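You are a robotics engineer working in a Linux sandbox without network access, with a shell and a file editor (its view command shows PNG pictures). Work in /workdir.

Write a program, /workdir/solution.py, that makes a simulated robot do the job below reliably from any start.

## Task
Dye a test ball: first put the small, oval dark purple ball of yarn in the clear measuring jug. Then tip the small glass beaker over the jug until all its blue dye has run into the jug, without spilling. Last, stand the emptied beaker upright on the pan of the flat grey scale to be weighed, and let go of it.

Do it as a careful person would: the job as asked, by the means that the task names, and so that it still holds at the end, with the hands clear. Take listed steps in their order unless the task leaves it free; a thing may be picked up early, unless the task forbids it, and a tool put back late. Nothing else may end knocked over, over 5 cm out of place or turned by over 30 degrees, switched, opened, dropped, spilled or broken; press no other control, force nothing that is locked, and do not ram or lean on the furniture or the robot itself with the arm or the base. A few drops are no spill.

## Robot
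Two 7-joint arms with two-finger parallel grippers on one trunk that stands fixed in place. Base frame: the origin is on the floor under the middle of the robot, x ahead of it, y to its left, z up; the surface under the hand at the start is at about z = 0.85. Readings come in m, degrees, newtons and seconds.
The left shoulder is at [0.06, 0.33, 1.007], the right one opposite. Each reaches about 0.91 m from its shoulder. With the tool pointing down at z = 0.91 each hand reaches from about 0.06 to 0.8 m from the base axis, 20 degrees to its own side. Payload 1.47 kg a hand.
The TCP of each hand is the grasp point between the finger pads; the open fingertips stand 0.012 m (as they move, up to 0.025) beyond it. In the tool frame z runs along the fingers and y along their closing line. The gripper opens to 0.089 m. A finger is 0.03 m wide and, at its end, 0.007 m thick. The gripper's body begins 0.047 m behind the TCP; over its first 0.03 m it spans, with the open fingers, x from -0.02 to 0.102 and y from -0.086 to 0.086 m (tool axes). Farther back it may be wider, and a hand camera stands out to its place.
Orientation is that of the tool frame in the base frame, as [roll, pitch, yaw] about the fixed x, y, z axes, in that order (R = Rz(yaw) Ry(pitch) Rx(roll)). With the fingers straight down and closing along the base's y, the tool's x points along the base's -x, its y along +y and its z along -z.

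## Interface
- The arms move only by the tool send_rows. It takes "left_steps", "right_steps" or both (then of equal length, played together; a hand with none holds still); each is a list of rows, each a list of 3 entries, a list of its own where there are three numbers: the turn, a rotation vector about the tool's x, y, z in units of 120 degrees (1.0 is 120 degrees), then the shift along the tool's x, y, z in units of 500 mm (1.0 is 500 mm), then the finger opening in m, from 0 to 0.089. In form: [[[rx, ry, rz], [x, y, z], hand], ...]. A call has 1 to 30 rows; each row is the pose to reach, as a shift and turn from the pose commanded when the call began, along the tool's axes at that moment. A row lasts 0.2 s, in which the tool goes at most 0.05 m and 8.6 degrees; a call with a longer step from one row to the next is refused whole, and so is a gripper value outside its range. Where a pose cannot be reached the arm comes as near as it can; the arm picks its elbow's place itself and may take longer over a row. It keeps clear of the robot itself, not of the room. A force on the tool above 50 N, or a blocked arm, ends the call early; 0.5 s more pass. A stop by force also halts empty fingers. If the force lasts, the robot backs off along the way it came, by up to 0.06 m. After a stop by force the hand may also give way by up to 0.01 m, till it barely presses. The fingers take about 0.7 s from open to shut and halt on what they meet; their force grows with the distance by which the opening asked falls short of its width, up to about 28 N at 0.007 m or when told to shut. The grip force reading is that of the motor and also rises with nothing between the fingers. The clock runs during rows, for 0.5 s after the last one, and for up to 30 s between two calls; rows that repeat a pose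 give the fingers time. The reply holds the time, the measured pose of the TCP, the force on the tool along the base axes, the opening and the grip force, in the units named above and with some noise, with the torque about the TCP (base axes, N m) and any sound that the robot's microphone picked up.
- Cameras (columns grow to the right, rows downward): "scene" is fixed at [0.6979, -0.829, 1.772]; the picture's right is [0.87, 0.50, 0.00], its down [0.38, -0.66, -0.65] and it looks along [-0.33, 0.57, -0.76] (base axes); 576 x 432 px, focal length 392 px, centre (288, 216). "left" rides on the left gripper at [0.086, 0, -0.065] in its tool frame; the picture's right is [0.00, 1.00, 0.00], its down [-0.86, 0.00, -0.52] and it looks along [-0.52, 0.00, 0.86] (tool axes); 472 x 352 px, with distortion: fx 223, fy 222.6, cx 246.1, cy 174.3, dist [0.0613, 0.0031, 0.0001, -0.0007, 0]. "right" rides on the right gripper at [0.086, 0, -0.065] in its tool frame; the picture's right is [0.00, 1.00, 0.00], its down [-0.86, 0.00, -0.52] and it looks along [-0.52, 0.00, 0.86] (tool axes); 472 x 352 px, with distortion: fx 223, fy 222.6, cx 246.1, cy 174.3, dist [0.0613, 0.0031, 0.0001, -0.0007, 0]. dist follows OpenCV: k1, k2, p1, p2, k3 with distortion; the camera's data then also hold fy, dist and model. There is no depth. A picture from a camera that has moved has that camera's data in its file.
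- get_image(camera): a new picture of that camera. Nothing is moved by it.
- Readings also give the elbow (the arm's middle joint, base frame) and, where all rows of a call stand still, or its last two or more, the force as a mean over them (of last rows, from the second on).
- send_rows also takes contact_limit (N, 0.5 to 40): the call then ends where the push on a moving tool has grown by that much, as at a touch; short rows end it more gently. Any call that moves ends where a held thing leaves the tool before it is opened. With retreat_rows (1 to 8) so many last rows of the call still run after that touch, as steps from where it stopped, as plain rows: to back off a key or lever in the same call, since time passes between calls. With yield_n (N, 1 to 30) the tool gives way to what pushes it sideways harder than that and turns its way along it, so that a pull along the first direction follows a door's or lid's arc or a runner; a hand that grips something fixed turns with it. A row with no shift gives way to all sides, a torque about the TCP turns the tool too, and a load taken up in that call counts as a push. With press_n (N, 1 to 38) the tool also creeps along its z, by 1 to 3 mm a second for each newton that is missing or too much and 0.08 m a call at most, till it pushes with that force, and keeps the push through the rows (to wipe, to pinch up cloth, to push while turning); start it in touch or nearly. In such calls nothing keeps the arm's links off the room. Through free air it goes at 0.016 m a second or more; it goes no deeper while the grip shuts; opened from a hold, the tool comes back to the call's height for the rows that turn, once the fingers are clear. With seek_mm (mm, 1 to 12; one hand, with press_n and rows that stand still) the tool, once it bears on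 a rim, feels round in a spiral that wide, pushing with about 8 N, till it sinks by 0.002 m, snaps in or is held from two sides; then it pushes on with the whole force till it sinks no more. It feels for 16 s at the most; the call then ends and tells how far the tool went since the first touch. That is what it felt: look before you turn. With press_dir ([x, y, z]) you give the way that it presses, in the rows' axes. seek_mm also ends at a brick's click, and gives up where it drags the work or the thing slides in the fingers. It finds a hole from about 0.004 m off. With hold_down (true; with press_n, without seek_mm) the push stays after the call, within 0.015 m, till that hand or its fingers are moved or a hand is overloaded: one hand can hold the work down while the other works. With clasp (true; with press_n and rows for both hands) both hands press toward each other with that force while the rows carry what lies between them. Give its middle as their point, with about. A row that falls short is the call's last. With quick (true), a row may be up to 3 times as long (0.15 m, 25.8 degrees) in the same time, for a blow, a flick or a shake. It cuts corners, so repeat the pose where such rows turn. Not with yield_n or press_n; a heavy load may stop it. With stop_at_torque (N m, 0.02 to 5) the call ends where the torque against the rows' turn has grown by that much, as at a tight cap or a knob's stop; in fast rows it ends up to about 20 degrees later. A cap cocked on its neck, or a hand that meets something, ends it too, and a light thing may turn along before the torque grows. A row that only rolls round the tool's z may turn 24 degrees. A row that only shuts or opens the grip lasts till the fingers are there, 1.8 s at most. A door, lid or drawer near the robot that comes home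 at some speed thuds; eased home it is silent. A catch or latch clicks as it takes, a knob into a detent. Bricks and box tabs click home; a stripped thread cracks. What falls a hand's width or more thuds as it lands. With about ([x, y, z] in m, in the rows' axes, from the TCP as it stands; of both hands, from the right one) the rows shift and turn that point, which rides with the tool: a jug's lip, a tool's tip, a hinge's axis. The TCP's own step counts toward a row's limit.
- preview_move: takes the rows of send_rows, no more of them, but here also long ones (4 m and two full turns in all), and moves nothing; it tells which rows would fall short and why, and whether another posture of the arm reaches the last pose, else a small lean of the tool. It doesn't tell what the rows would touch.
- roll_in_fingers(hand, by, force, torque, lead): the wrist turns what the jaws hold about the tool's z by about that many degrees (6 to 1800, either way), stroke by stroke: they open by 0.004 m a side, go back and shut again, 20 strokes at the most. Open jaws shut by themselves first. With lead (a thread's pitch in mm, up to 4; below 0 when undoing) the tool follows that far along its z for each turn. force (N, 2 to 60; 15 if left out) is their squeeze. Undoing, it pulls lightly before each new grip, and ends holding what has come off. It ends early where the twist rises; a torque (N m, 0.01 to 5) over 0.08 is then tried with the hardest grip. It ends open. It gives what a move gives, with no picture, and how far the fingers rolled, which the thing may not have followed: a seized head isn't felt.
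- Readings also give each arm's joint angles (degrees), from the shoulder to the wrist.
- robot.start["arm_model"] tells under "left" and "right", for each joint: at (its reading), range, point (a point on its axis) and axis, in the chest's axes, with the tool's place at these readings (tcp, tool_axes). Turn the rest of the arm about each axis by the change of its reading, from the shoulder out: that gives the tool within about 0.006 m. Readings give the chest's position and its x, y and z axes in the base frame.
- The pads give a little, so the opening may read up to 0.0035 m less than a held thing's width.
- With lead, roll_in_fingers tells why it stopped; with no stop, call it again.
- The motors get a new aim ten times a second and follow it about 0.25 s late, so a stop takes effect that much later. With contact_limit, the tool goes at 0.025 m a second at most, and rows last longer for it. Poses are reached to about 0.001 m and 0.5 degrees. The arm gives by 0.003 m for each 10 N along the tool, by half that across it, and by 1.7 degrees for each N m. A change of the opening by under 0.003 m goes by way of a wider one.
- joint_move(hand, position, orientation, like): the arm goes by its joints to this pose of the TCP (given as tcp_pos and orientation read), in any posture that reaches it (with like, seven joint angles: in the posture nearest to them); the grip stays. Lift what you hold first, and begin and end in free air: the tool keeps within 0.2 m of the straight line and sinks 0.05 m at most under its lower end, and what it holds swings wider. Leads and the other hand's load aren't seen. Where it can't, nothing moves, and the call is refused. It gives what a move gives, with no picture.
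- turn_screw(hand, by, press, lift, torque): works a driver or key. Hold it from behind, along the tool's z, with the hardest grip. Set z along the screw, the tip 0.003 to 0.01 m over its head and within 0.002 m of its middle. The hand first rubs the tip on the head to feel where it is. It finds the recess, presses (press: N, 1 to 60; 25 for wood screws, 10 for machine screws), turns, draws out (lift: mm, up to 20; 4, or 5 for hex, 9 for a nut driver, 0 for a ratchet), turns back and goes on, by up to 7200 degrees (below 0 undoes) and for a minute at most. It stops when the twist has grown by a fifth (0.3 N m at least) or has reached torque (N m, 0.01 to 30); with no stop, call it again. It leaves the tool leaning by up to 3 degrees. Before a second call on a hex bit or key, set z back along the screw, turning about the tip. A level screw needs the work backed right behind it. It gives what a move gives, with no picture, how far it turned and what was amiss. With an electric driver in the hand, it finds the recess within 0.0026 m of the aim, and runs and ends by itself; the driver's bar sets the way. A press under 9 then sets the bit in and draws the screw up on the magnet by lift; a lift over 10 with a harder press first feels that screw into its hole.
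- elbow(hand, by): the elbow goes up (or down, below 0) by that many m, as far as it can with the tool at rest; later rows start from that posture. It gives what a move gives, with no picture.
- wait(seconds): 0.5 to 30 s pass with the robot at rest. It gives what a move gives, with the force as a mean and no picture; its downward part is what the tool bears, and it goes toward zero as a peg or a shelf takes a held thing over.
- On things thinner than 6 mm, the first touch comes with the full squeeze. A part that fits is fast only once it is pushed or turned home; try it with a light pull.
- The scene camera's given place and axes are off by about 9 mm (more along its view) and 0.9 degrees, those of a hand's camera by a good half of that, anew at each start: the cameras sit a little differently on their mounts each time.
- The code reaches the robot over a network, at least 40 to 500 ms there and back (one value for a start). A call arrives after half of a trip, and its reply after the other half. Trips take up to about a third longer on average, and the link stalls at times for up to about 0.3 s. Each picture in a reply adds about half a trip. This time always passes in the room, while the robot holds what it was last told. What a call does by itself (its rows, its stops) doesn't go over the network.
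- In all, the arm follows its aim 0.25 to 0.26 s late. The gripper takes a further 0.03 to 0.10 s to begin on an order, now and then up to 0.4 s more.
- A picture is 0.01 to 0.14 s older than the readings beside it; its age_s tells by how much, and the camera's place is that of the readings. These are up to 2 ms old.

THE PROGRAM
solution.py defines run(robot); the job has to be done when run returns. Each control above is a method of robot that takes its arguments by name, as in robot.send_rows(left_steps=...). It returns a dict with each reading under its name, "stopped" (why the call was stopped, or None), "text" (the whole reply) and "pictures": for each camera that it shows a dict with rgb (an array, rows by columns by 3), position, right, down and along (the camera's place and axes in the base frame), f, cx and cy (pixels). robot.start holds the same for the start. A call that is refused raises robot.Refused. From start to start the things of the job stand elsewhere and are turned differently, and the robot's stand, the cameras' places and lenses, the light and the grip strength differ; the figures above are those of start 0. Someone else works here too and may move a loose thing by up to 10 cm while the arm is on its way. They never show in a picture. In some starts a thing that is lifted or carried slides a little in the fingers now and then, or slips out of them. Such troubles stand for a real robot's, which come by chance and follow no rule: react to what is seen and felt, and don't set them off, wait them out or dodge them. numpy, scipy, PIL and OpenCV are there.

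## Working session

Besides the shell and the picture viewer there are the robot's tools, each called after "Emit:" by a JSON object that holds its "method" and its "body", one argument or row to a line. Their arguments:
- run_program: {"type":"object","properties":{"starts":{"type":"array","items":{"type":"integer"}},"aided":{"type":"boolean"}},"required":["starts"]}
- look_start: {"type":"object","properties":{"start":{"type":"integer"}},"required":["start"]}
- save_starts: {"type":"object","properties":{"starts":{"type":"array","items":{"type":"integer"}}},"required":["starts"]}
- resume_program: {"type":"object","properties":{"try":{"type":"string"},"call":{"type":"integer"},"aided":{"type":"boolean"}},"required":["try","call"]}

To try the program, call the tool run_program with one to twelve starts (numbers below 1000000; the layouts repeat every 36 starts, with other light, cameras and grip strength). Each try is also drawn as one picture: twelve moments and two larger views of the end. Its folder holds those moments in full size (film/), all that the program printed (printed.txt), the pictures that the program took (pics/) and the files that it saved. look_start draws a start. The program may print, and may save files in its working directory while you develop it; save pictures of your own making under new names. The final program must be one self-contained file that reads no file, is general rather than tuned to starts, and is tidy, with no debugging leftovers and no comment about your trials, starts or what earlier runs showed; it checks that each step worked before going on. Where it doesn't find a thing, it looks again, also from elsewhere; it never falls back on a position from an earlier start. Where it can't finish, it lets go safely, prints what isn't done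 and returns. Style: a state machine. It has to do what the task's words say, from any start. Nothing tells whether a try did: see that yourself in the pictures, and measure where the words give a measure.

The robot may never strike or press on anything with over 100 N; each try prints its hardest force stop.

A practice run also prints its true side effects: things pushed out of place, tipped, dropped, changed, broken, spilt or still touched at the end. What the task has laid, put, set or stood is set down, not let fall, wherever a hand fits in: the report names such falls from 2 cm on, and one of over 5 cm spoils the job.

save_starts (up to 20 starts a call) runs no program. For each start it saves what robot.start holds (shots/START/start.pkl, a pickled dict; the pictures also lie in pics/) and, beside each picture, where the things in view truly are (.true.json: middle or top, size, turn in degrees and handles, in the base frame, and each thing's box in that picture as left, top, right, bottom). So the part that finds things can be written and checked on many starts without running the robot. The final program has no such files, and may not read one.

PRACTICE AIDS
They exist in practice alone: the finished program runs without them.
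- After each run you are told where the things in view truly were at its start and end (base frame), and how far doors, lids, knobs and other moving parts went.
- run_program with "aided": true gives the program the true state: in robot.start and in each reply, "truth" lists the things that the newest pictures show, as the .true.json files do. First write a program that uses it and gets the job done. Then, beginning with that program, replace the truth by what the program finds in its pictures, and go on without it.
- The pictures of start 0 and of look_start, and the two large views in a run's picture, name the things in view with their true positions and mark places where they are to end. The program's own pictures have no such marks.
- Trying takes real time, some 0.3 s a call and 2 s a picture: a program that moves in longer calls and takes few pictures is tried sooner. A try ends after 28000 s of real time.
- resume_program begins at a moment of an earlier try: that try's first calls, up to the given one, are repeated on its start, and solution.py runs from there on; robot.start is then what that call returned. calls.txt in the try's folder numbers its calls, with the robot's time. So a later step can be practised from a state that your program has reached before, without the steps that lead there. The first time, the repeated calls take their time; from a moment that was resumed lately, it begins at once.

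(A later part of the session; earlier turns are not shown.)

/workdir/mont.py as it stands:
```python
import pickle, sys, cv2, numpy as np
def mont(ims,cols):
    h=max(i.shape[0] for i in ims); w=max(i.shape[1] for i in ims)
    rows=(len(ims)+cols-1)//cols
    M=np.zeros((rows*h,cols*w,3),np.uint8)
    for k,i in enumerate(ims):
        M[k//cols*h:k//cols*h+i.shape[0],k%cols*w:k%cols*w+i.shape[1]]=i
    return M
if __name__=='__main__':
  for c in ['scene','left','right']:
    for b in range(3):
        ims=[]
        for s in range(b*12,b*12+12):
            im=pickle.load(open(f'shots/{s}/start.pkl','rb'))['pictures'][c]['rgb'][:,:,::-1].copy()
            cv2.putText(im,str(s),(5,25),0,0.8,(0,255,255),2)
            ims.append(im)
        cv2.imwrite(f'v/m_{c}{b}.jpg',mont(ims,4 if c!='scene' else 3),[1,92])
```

View /workdir/v/m_scene0.jpg

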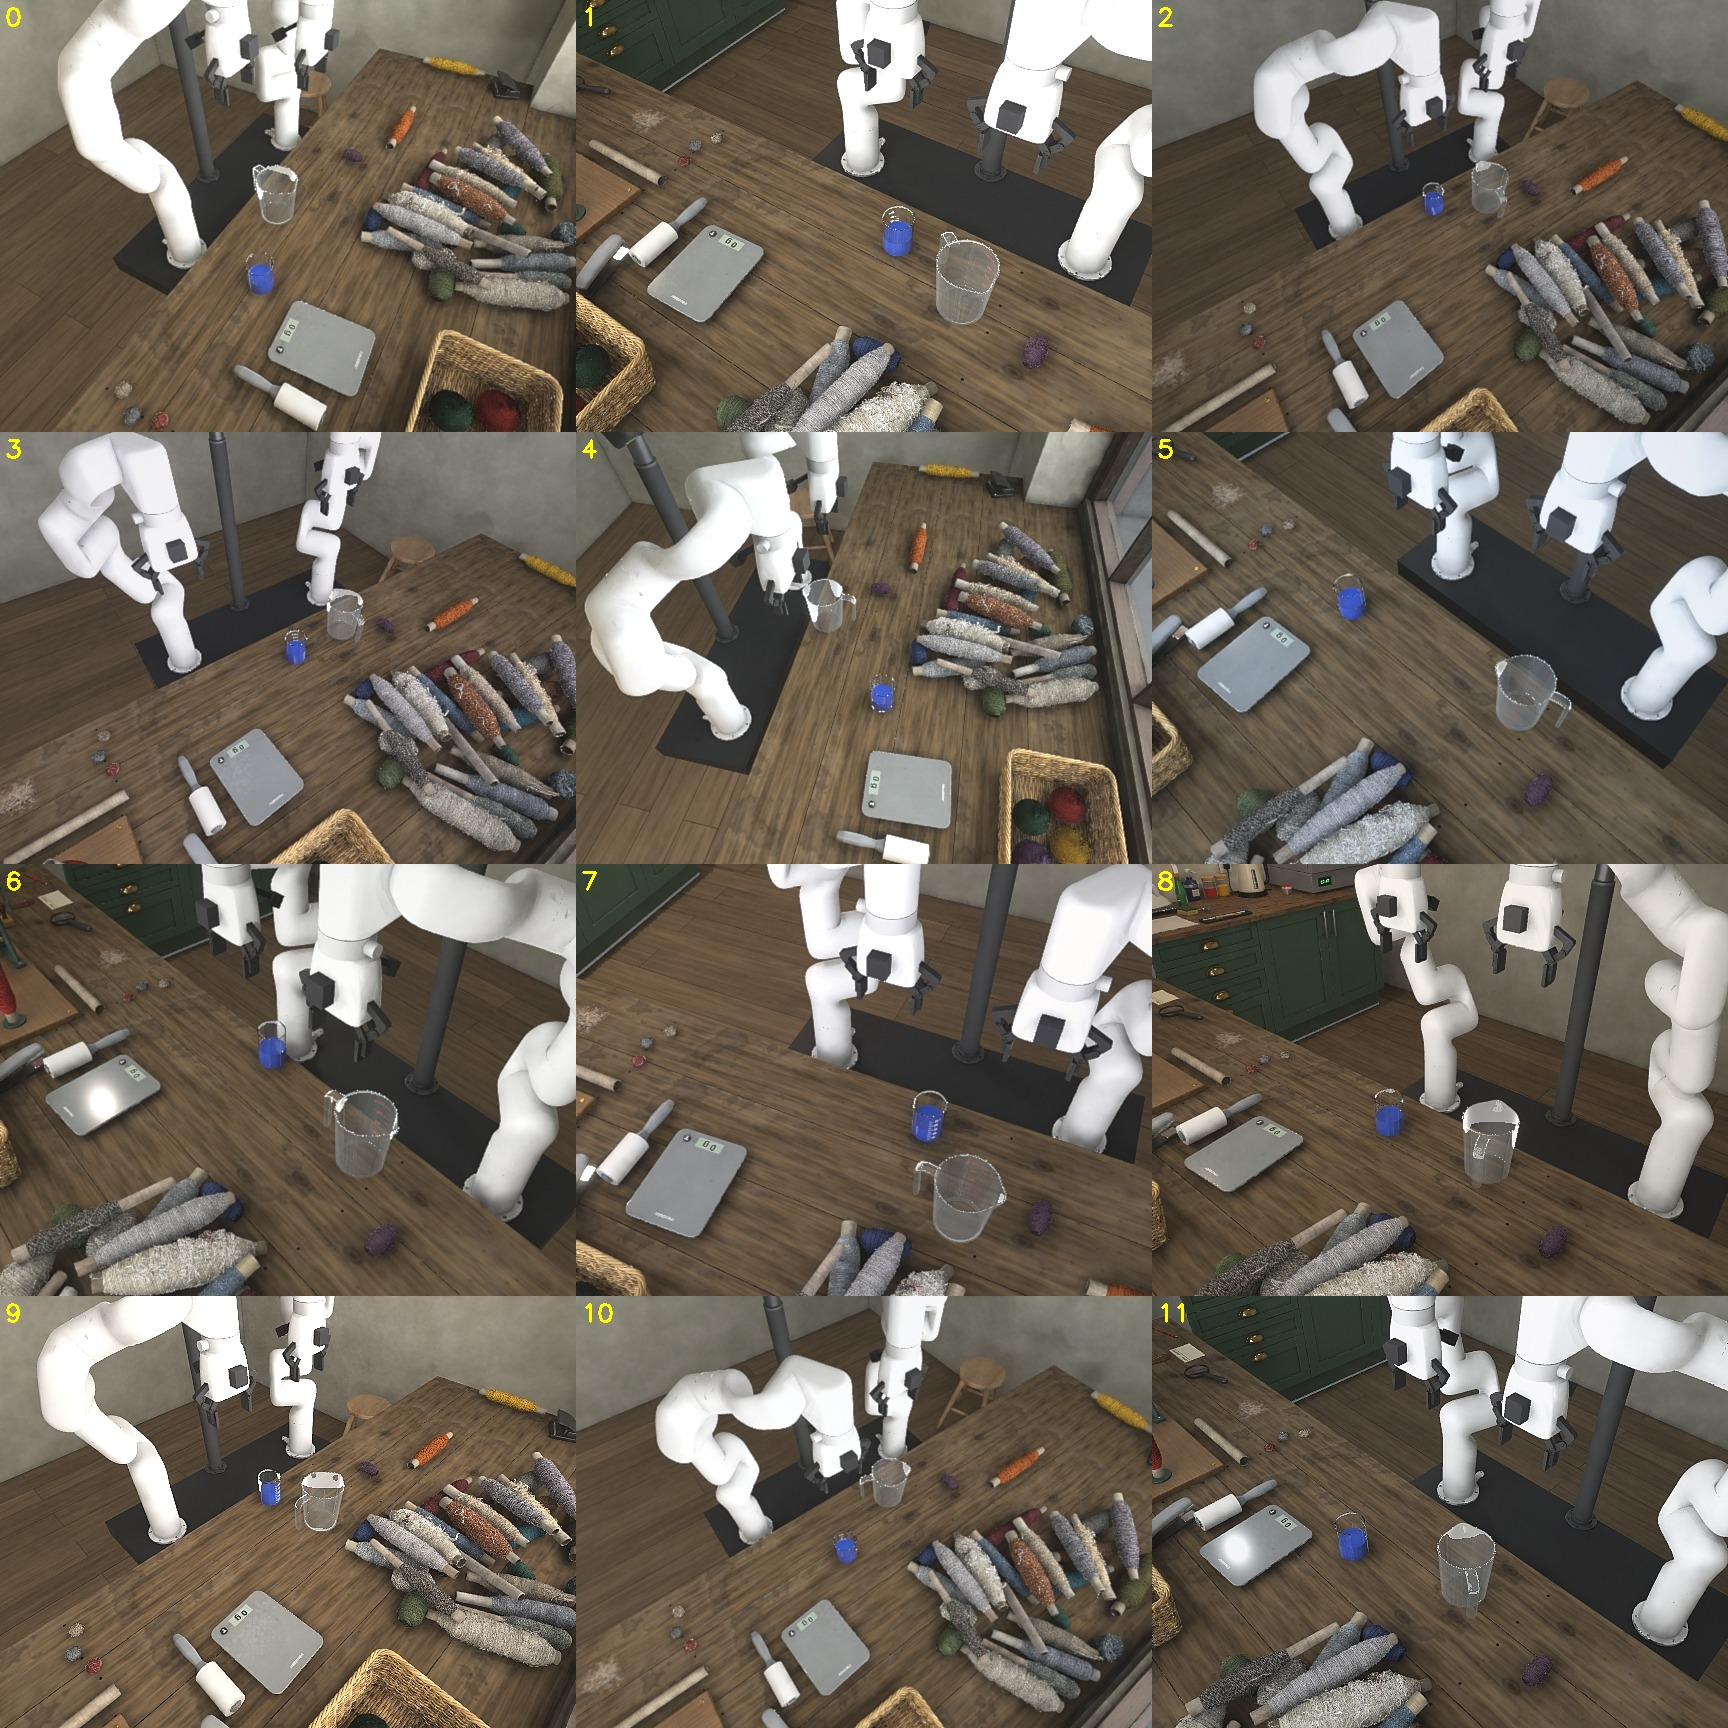

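View /workdir/v/m_right0.jpg

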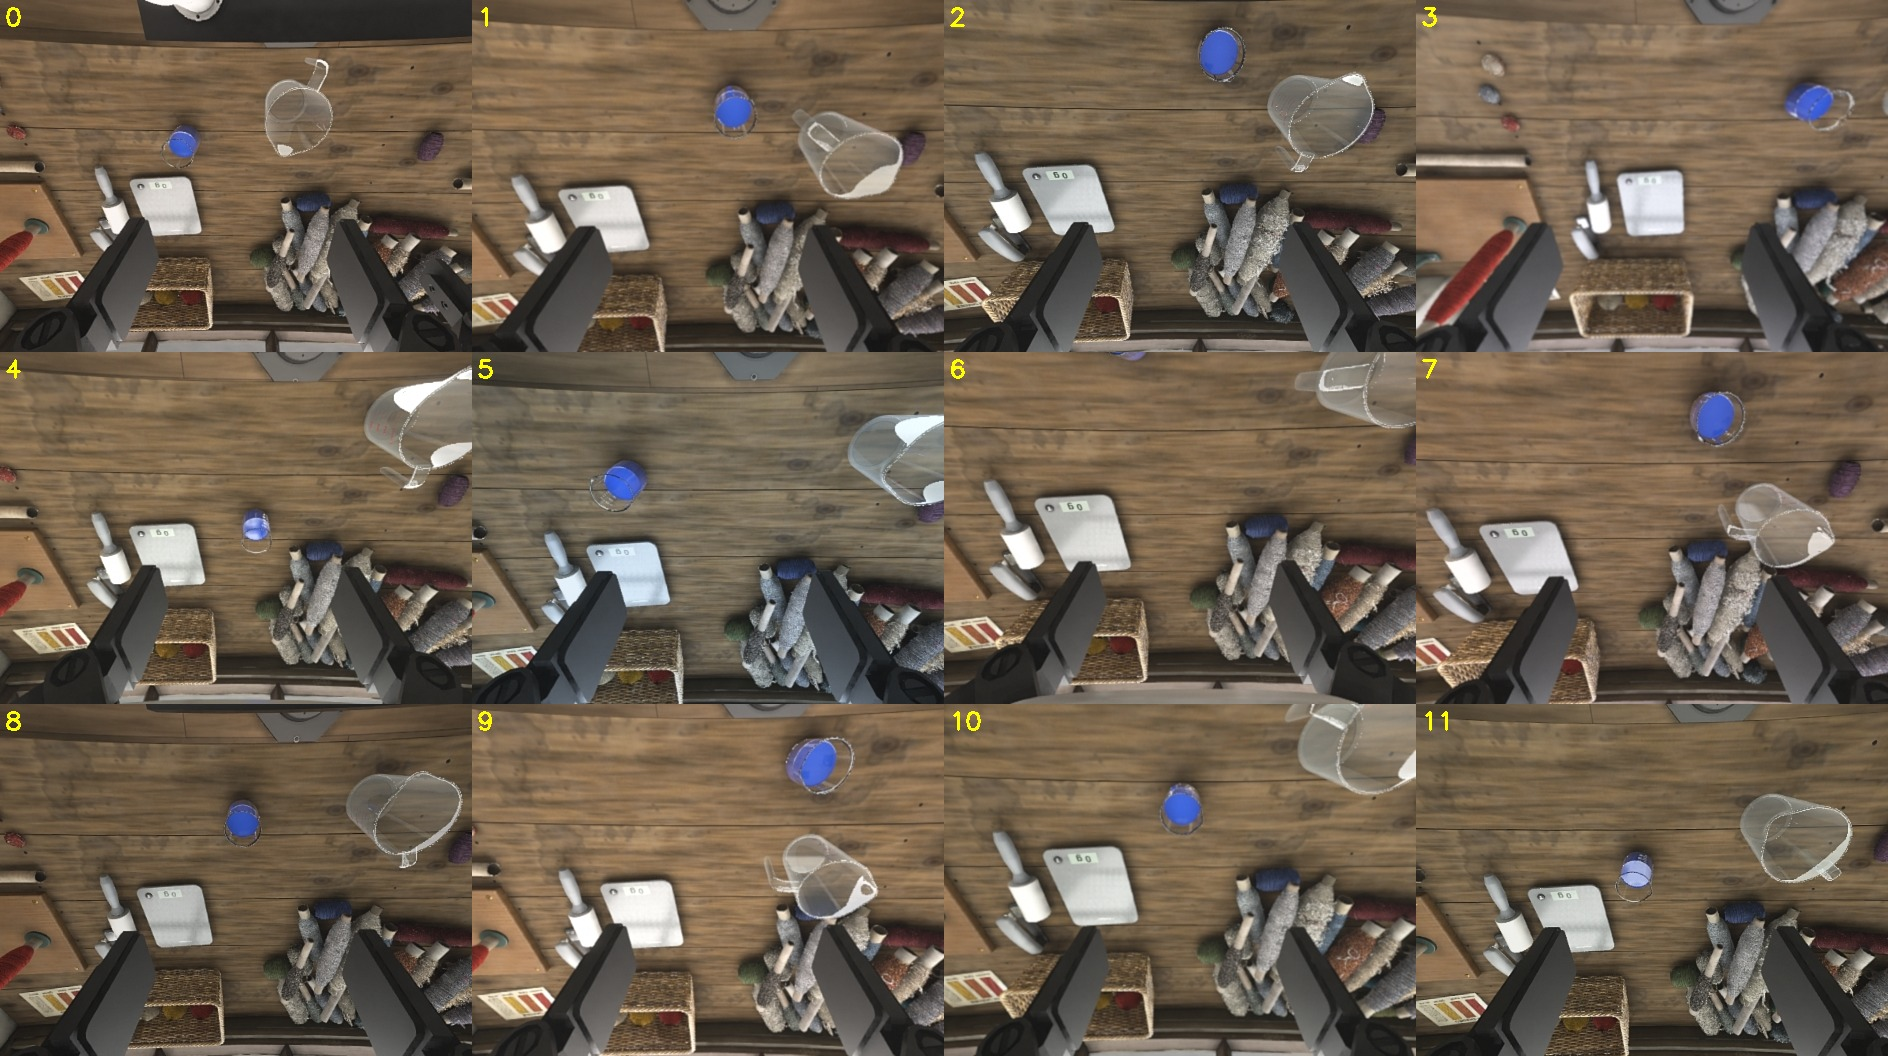

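```bash
cd /workdir; cat > z1.py <<'E'
import pickle,cv2,numpy as np
from mont import mont
def g(s,c): return pickle.load(open(f'shots/{s}/start.pkl','rb'))['pictures'][c]['rgb'][:,:,::-1].copy()
def crop(s,c,x,y,w=130,k=4): 
    im=g(s,c); x=max(0,x-w//2);y=max(0,y-w//2)
    return cv2.resize(im[y:y+w,x:x+w],None,fx=520/w,fy=520/w,interpolation=cv2.INTER_CUBIC)
ims=[crop(1,'scene',445,120,160),crop(6,'scene',345,140,170),crop(5,'scene',375,260),crop(7,'scene',370,290,150),crop(0,'left',160,70,150),crop(0,'left',60,160,160)]
cv2.imwrite('v/z.jpg',mont(ims,3),[1,92])
E
python3 z1.py
```

```text
(no output)
```

View /workdir/v/z.jpg

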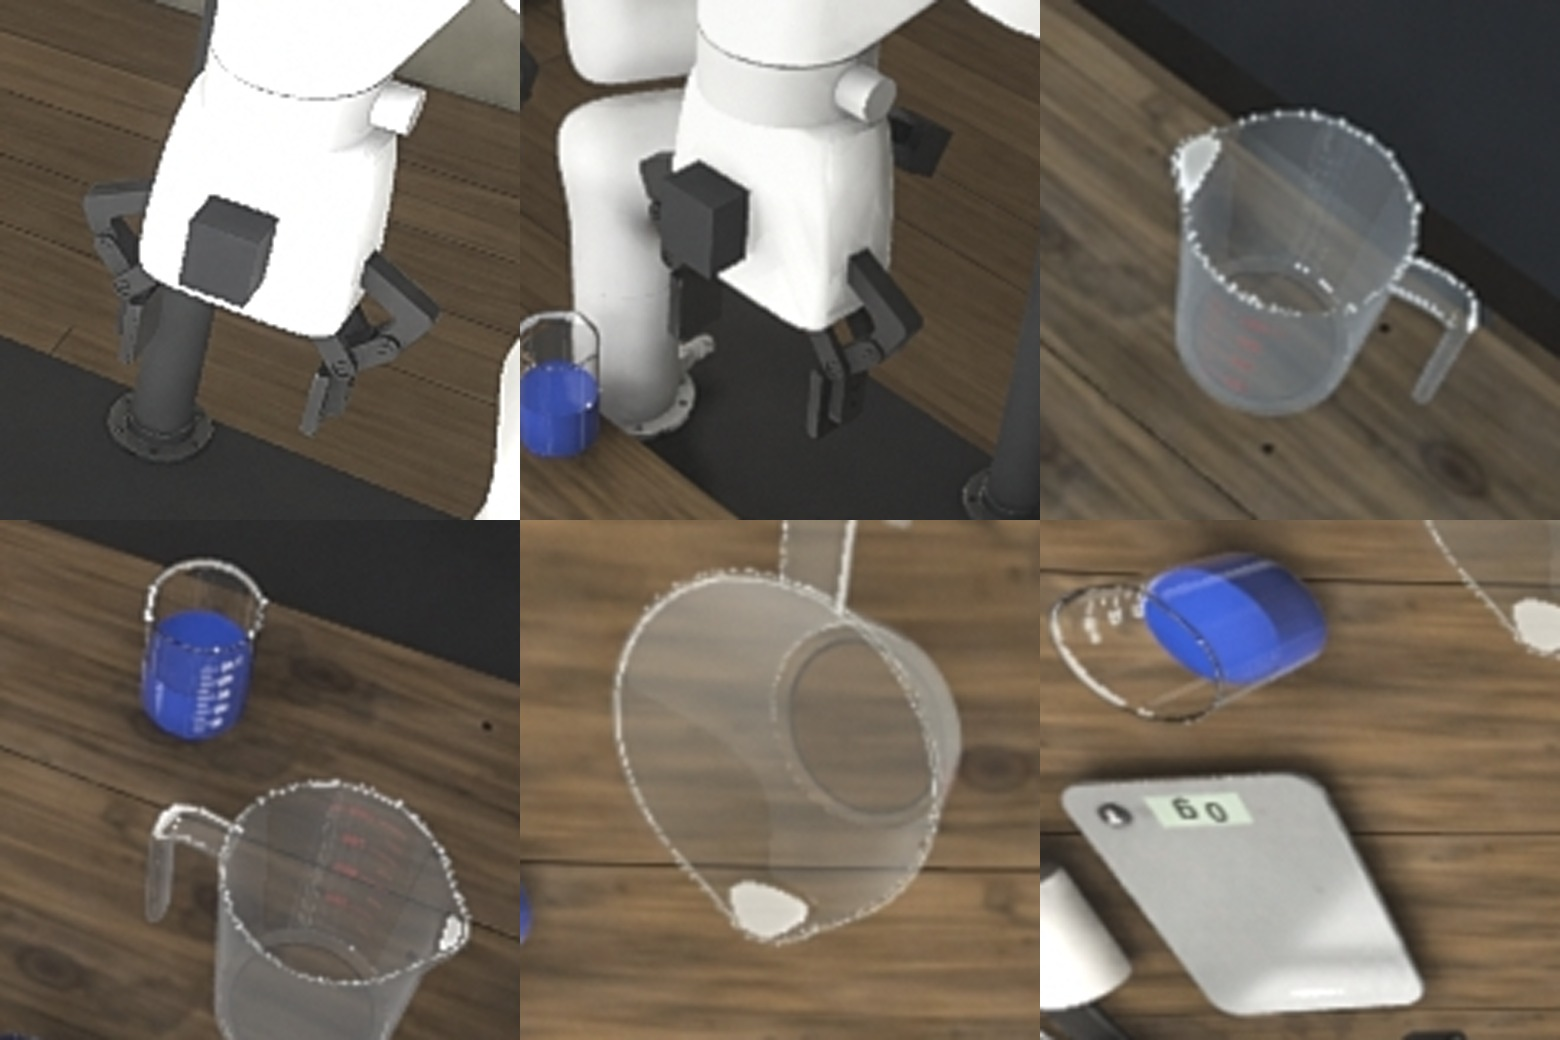

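```bash
cd /workdir; cat > lib0.py <<'E'
import numpy as np, pickle, cv2
from scipy.spatial.transform import Rotation as Rot
LOG=[]
def pose(r,h):
    return np.array(r[h+'_tcp_pos'],float),Rot.from_euler('xyz',r[h+'_orientation'],degrees=True).as_matrix()
def Rz(a): return Rot.from_euler('z',a,degrees=True).as_matrix()
def Ry(a): return Rot.from_euler('y',a,degrees=True).as_matrix()
def Rx(a): return Rot.from_euler('x',a,degrees=True).as_matrix()
DOWN=np.diag([-1.,1,-1])
def tool(az,pitch=90):
    return Rz(az)@Ry(pitch-90)@DOWN
class Bot:
    def __init__(s,robot):
        s.r=robot; s.last=robot.start
        s.cmd={h:pose(s.last,h) for h in('left','right')}
        s.grip={h:0.089 if s.last[h+'_finger_force']<5 else 0.0 for h in('left','right')}
        s.truth={}
        s.up(robot.start)
    def up(s,r):
        for t in r.get('truth',[]) if not isinstance(r.get('truth'),dict) else r['truth'].get('things',[]):
            s.truth[t['name']]=t
    def rows(s,h,way,grip):
        p0,R0=s.cmd[h]
        return [[list(Rot.from_matrix(R0.T@R).as_rotvec(degrees=True)/120),list(R0.T@(p-p0)/0.5),grip] for p,R in way]
    def go(s,h,way,grip=None,step=0.04,turn=7,**kw):
        if grip is not None: s.grip[h]=grip
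        pts=[];p0,R0=s.cmd[h]
        for p,R in way:
            p=np.array(p,float)
            rv=Rot.from_matrix(R0.T@R).as_rotvec()
            n=int(max(1,np.ceil(np.linalg.norm(p-p0)/step),np.ceil(np.degrees(np.linalg.norm(rv))/turn)))
            for i in range(1,n+1): pts.append((p0+(p-p0)*i/n,R0@Rot.from_rotvec(rv*i/n).as_matrix()))
            p0,R0=p,R
        while pts:
            c,pts=pts[:30],pts[30:]
            r=s.r.send_rows(**{h+'_steps':s.rows(h,c,s.grip[h])},**kw)
            s.last=r; s.up(r)
            s.cmd[h]=c[-1]
            p,R=pose(r,h)
            e=np.linalg.norm(p-c[-1][0]); a=np.degrees(Rot.from_matrix(R.T@c[-1][1]).magnitude())
            print(h,'t',r['t'],p,'err %.4f %.2f'%(e,a),r[h+'_joint angles'],'F',r[h+'_force'],r[h+'_wrist_torque'],'w',r[h+'_grip_width'],r[h+'_finger_force'],r['stopped'],list(r.get('pictures',{})))
            if r['stopped'] or e>0.005:
                print(r['text'])
                s.cmd[h]=(p,R); return r
        return r
    def pic(s,c,tag=''):
        r=s.r.get_image(camera=c); s.up(r)
        d=dict(r['pictures'][c]); d['cam']=c; d['tag']=tag; d['state']={k:v for k,v in s.last.items() if k not in('pictures','text')}; d['truth']=dict(s.truth)
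        LOG.append(d); pickle.dump(LOG,open('log.pkl','wb'))
        return r
E
cat lib0.py > solution.py; cat >> solution.py <<'E'
def run(robot):
    b=Bot(robot)
    print(robot.start.get('truth'))
    r=b.go('left',[([0.36,0.2,1.27],DOWN)])
    print(r['text'], list(r))
    b.go('right',[([0.36,-0.25,1.27],DOWN)])
    r=b.pic('left'); print(r['text'],list(r)); b.pic('right'); b.pic('scene')
    pv=robot.preview_move(right_steps=b.rows('right',[(np.array([0.4,-0.3,1.0]),tool(0,40)),(np.array([1.1,-0.3,1.0]),tool(0,40)),(np.array([0.15,-0.3,0.95]),tool(0,40))],0.089))
    print({k:v for k,v in pv.items() if k!='pictures'})
    pv=robot.preview_move(right_steps=b.rows('right',[(np.array([0.4,-0.3,1.0]),tool(0,40))],0.089))
    print({k:v for k,v in pv.items() if k!='pictures'})
    b.go('left',[([0.40,0.10,1.12],DOWN)])
    b.go('right',[([0.40,-0.10,1.19],tool(90,31))])
    b.pic('right','hand')
    b.go('left',[([0.40,0.10,1.12],tool(-90))])
    b.pic('right','hand')
    b.go('left',[([0.40,0.10,1.12],tool(-90))],grip=0.038)
    b.pic('right','hand'); b.pic('left'); b.pic('scene')
    b.go('left',[([0.40,0.10,1.12],tool(-90))],grip=0.0)
    b.pic('right','hand'); b.pic('left')
E
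```

```text
(no output)
```

Emit:
{"method": "run_program", "body": {
  "starts": [0],
  "aided": true
}}

```text
start 0: the program ran to its end; ended at 17 s after 19 calls; force stops 0; side effects: dye beaker tipped; spilled 139 ml or g; something was spilt; picture: runs/003_start0/film.png
truly, at the start (base frame, m): damson yarn ball middle [0.384, 0.23, 0.869], turned -90.0 degrees; measuring jug middle [0.265, -0.119, 0.922], turned 160.0 degrees; dye beaker middle [0.367, -0.368, 0.897], turned -24.0 degrees; yarn scale pan top [0.608, -0.449, 0.868], turned -86.0 degrees
truly, at the end (base frame, m): damson yarn ball middle [0.384, 0.23, 0.869], turned -90.0 degrees; measuring jug middle [0.265, -0.119, 0.922], turned 160.0 degrees; dye beaker middle [0.38, -0.214, 0.883], turned -23.0 degrees; yarn scale pan top [0.608, -0.449, 0.868], turned -86.0 degrees; navy yarn ball middle [0.556, -0.024, 0.873], turned -173.0 degrees; silver marl yarn cop middle [0.687, -0.018, 0.919], turned 83.0 degrees; shaggy cream yarn cop middle [0.686, 0.052, 0.901], turned 66.0 degrees; maroon yarn cop middle [0.649, 0.277, 0.873], turned -6.0 degrees; denim heather yarn cop middle [0.655, -0.065, 0.875], turned -70.0 degrees; cornflower blue yarn cop middle [0.731, 0.127, 0.882], turned -87.0 degrees; red marl yarn cop middle [0.792, 0.166, 0.914], turned -112.0 degrees
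68], 'size': [0.146, 0.14], 'yaw': -86.0}]}
{'stopped': None, 'text': 'every row is in reach', 'every row is in reach': '', 'truth': [{'name': 'damson yarn ball', 'centre': [0.384, 0.23, 0.869], 'size': [0.04, 0.04, 0.067], 'yaw': -90.0, 'tilt': 90, 'foot_top_z': [0.845, 0.894]}, {'name': 'measuring jug', 'centre': [0.265, -0.119, 0.922], 'size': [0.173, 0.12, 0.145], 'yaw': 160.0, 'tilt': 0, 'foot_top_z': [0.85, 0.995], 'handles': [[0.189, -0.092, 0.93]]}, {'name': 'dye beaker', 'centre': [0.367, -0.368, 0.897], 'size': [0.075, 0.071, 0.095], 'yaw': -24.0, 'tilt': 0, 'foot_top_z': [0.85, 0.945]}, {'name': 'yarn scale pan', 'top': [0.608, -0.449, 0.868], 'size': [0.146, 0.14], 'yaw': -86.0}]}
left t 5.3 [0.3998 0.1004 1.1212] err 0.0013 0.14 [26.7, -12.3, 6.4, 104.4, 1.3, 87.9, -147.2] F [-1.0, -0.2, 0.6] [-0.01, 0.02, -0.03] w 0.0887 0.1 None []
right t 8.9 [ 0.3984 -0.1034  1.1938] err 0.0053 3.62 [158.3, -115.9, -15.5, 122.3, -76.5, 107.7, -175.5] F [-0.4, 1.3, 0.2] [-0.04, -0.04, 0.0] w 0.0889 0.0 None []
t: 8.9
left_tcp_pos: [0.4002, 0.1008, 1.1203]
left_orientation: [-180.0, 0.0, 180.0]
left_force: [-0.5, -0.2, -0.2]
left_wrist_torque: [0.01, 0.0, -0.02]
left_grip_width: 0.0887
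left_finger_force: 0.1
left_joint angles: [26.7, -12.4, 6.3, 104.8, 1.3, 87.6, -147.2]
left_elbow: [0.0459, 0.329, 1.3033]
right_tcp_pos: [0.3984, -0.1034, 1.1938]
right_orientation: [176.6, 57.4, -95.6]
right_force: [-0.4, 1.3, 0.2]
right_wrist_torque: [-0.04, -0.04, 0.0]
right_grip_width: 0.0889
right_finger_force: 0.0
right_joint angles: [158.3, -115.9, -15.5, 122.3, -76.5, 107.7, -175.5]
right_elbow: [0.3293, -0.4203, 0.9239]
right hand out of reach, approached as far as the arm can: row 15 (row 15: joint 2, 7 at its end (1 is at the shoulder); short by 0.006 m and 4.0 degrees)
right joints allow a turn about the tool's z of: [360.0, 0.0]
the right forearm leant on something, up to 8 N
chest position: [-0.0001, 0.0001, 1.0071]
chest axes: [[1.0, 0.0002, 0.0], [-0.0002, 1.0, -0.0001], [0.0, 0.0001, 1.0]]
left t 13.0 [0.4004 0.1002 1.1202] err 0.0005 0.37 [167.3, -84.8, -34.4, 95.9, -73.0, 144.0, -175.1] F [0.3, 0.1, 0.2] [0.01, 0.05, 0.01] w 0.0887 0.1 None []
left t 15.1 [0.4003 0.1003 1.1204] err 0.0006 0.30 [167.2, -84.7, -34.5, 96.0, -72.9, 143.9, -175.6] F [0.5, 0.2, -0.6] [-0.01, 0.0, 0.0] w 0.0383 0.1 None []
left t 16.6 [0.4003 0.1003 1.1204] err 0.0006 0.30 [167.2, -84.7, -34.4, 96.0, -72.9, 143.9, -175.6] F [0.3, -0.5, -0.3] [0.01, 0.02, -0.01] w 0.0 22.3 None []
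```

```bash
cd /workdir; ls runs/*; cut -c1-700 runs/003_start0/printed.txt | head -60; cat > cam.py <<'E'
import numpy as np, cv2
def proj(pic,P):
    P=np.asarray(P,float); d=P-pic['position']
    x=d@pic['right'];y=d@pic['down'];z=d@pic['along']
    x=x/z;y=y/z
    if 'dist' in pic:
        k1,k2,p1,p2,k3=pic['dist']; r2=x*x+y*y; k=1+k1*r2+k2*r2**2+k3*r2**3
        x,y=x*k+2*p1*x*y+p2*(r2+2*x*x),y*k+p1*(r2+2*y*y)+2*p2*x*y
    return np.stack([pic['f']*x+pic['cx'],pic.get('fy',pic['f'])*y+pic['cy']],-1)
E
cat > z2.py <<'E'
import pickle,cv2,numpy as np
from mont import mont
from cam import proj
from lib0 import pose
L=pickle.load(open('runs/003_start0/log.pkl','rb'))
ims=[]
for d in L:
    if d['tag']!='hand': continue
    p,R=pose(d['state'],'left')
    k=2
    im=cv2.resize(d['rgb'][:,:,::-1],None,fx=k,fy=k,interpolation=cv2.INTER_CUBIC)
    ax=0 if len(ims)==0 else 1
    for a in np.arange(-0.1,0.101,0.02):
        for z in np.arange(-0.2,0.021,0.02):
            q=np.zeros(3);q[ax]=a;q[2]=z
            u=proj(d,p+R@q)*k
            cv2.circle(im,tuple(int(v) for v in u),2,(0,0,255) if abs(a)<1e-6 or abs(z)<1e-6 else (0,255,0) if a>0 else (255,0,0),-1)
    ims.append(im)
cv2.imwrite('v/z.jpg',mont(ims,2),[1,92])
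E
python3 z2.py
```

```text
calls.txt
film
film.png
log.pkl
pics
printed.txt
solution.py
[{'name': 'damson yarn ball', 'centre': [0.384, 0.23, 0.869], 'size': [0.04, 0.04, 0.067], 'yaw': -90.0, 'tilt': 90, 'foot_top_z': [0.845, 0.894]}, {'name': 'measuring jug', 'centre': [0.265, -0.119, 0.922], 'size': [0.173, 0.12, 0.145], 'yaw': 160.0, 'tilt': 0, 'foot_top_z': [0.85, 0.995], 'handles': [[0.189, -0.092, 0.93]]}, {'name': 'dye beaker', 'centre': [0.367, -0.368, 0.897], 'size': [0.075, 0.071, 0.095], 'yaw': -24.0, 'tilt': 0, 'foot_top_z': [0.85, 0.945]}, {'name': 'yarn scale pan', 'top': [0.608, -0.449, 0.868], 'size': [0.146, 0.14], 'yaw': -86.0}]
left t 1.8 [0.3597 0.2    1.2701] err 0.0003 0.14 [23.3, -15.6, 0.0, 81.0, 0.1, 114.6, -156.7] F [0.3, -0.1, -0.3] [0.01, -0.04, -0.02] w 0.0887 0.1 None []
t: 1.8
left_tcp_pos: [0.3597, 0.2, 1.2701]
left_orientation: [-179.9, 0.0, 179.9]
left_force: [0.3, -0.1, -0.3]
left_wrist_torque: [0.01, -0.04, -0.02]
left_grip_width: 0.0887
left_finger_force: 0.1
left_joint angles: [23.3, -15.6, 0.0, 81.0, 0.1, 114.6, -156.7]
left_elbow: [0.0375, 0.3405, 1.3038]
right_tcp_pos: [0.2356, -0.2171, 1.3194]
right_orientation: [180.0, 0.0, 180.0]
right_force: [-0.3, 0.1, -0.2]
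right_wrist_torque: [0.0, -0.02, 0.02]
right_grip_width: 0.0889
right_finger_force: 0.0
right_joint angles: [57.8, -28.1, -10.9, 78.2, -6.6, 129.3, -136.0]
right_elbow: [0.019, -0.4107, 1.2934]
left joints allow a turn about the tool's z of: [20.0, -360.0]
chest position: [-0.0002, -0.0002, 1.0071]
chest axes: [[1.0, 0.0, 0.0], [0.0, 1.0, 0.0001], [0.0, -0.0001, 1.0]] ['stopped', 'text', 't', 'left_tcp_pos', 'left_orientation', 'left_force', 'left_wrist_torque', 'left_grip_width', 'left_finger_force', 'left_joint angles', 'left_elbow', 'right_tcp_pos', 'right_orientation', 'right_force', 'right_wrist_torque', 'right_grip_width', 'right_finger_force', 'right_joint angles', 'right_elbow', "left joints allow a turn about the tool's z of", 'chest position', 'chest axes', 'truth', 'pictures']
right t 3.3 [ 0.3605 -0.2505  1.269 ] err 0.0012 0.00 [57.4, -22.1, -26.7, 83.3, -10.9, 116.3, -152.4] F [0.5, -0.6, 0.1] [0.03, 0.01, -0.02] w 0.0889 0.0 None []
taken ['stopped', 'text', 'taken', 'truth', 'pictures']
{'stopped': None, 'text': 'right hand would fall short: row 2, 3 (row 2: joint 7 at its end (1 is at the shoulder); short by 0.162 m and 0.0 degrees; no clear posture reaches the last pose from here)', 'right hand would fall short': 'row 2, 3 (row 2: joint 7 at its end (1 is at the shoulder); short by 0.162 m and 0.0 degrees; no clear posture reaches the last pose from here)', 'truth': [{'name': 'damson yarn ball', 'centre': [0.384, 0.23, 0.869], 'size': [0.04, 0.04, 0.067], 'yaw': -90.0, 'tilt': 90, 'foot_top_z': [0.845, 0.894]}, {'name': 'measuring jug', 'centre': [0.265, -0.119, 0.922], 'size': [0.173, 0.12, 0.145], 'yaw': 160.0, 'tilt': 0, 'foot_top_z': [0.85, 0.995], 'handles': [[0.189,
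{'stopped': None, 'text': 'every row is in reach', 'every row is in reach': '', 'truth': [{'name': 'damson yarn ball', 'centre': [0.384, 0.23, 0.869], 'size': [0.04, 0.04, 0.067], 'yaw': -90.0, 'tilt': 90, 'foot_top_z': [0.845, 0.894]}, {'name': 'measuring jug', 'centre': [0.265, -0.119, 0.922], 'size': [0.173, 0.12, 0.145], 'yaw': 160.0, 'tilt': 0, 'foot_top_z': [0.85, 0.995], 'handles': [[0.189, -0.092, 0.93]]}, {'name': 'dye beaker', 'centre': [0.367, -0.368, 0.897], 'size': [0.075, 0.071, 0.095], 'yaw': -24.0, 'tilt': 0, 'foot_top_z': [0.85, 0.945]}, {'name': 'yarn scale pan', 'top': [0.608, -0.449, 0.868], 'size': [0.146, 0.14], 'yaw': -86.0}]}
left t 5.3 [0.3998 0.1004 1.1212] err 0.0013 0.14 [26.7, -12.3, 6.4, 104.4, 1.3, 87.9, -147.2] F [-1.0, -0.2, 0.6] [-0.01, 0.02, -0.03] w 0.0887 0.1 None []
right t 8.9 [ 0.3984 -0.1034  1.1938] err 0.0053 3.62 [158.3, -115.9, -15.5, 122.3, -76.5, 107.7, -175.5] F [-0.4, 1.3, 0.2] [-0.04, -0.04, 0.0] w 0.0889 0.0 None []
t: 8.9
left_tcp_pos: [0.4002, 0.1008, 1.1203]
left_orientation: [-180.0, 0.0, 180.0]
left_force: [-0.5, -0.2, -0.2]
left_wrist_torque: [0.01, 0.0, -0.02]
left_grip_width: 0.0887
left_finger_force: 0.1
left_joint angles: [26.7, -12.4, 6.3, 104.8, 1.3, 87.6, -147.2]
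left_elbow: [0.0459, 0.329, 1.3033]
right_tcp_pos: [0.3984, -0.1034, 1.1938]
right_orientation: [176.6, 57.4, -95.6]
right_force: [-0.4, 1.3, 0.2]
right_wrist_torque: [-0.04, -0.04, 0.0]
right_grip_width: 0.0889
right_finger_force: 0.0
right_joint angles: [158.3, -115.9, -15.5, 122.3, -76.5, 107.7, -175.5]
right_elbow: [0.3293, -0.4203, 0.9239]
right hand out of reach, approached as far as the arm can: row 15 (row 15: joint 2, 7 at its end (1 is at the shoulder); short by 0.006 m and 4.0 degrees)
right joints allow a turn about the tool's z of: [360.0, 0.0]
the right forearm leant on something, up to 8 N
chest position: [-0.0001, 0.0001, 1.0071]
chest axes: [[1.0, 0.0002, 0.0], [-0.0002, 1.0, -0.0001], [0.0, 0.0001, 1.0]]
left t 13.0 [0.4004 0.1002 1.1202] err 0.0005 0.37 [167.3, -84.8, -34.4, 95.9, -73.0, 144.0, -175.1] F [0.3, 0.1, 0.2] [0.01, 0.05, 0.01] w 0.0887 0.1 None []
left t 15.1 [0.4003 0.1003 1.1204] err 0.0006 0.30 [167.2, -84.7, -34.5, 96.0, -72.9, 143.9, -175.6] F [0.5, 0.2, -0.6] [-0.01, 0.0, 0.0] w 0.0383 0.1 None []
left t 16.6 [0.4003 0.1003 1.1204] err 0.0006 0.30 [167.2, -84.7, -34.4, 96.0, -72.9, 143.9, -175.6] F [0.3, -0.5, -0.3] [0.01, 0.02, -0.01] w 0.0 22.3 None []
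```

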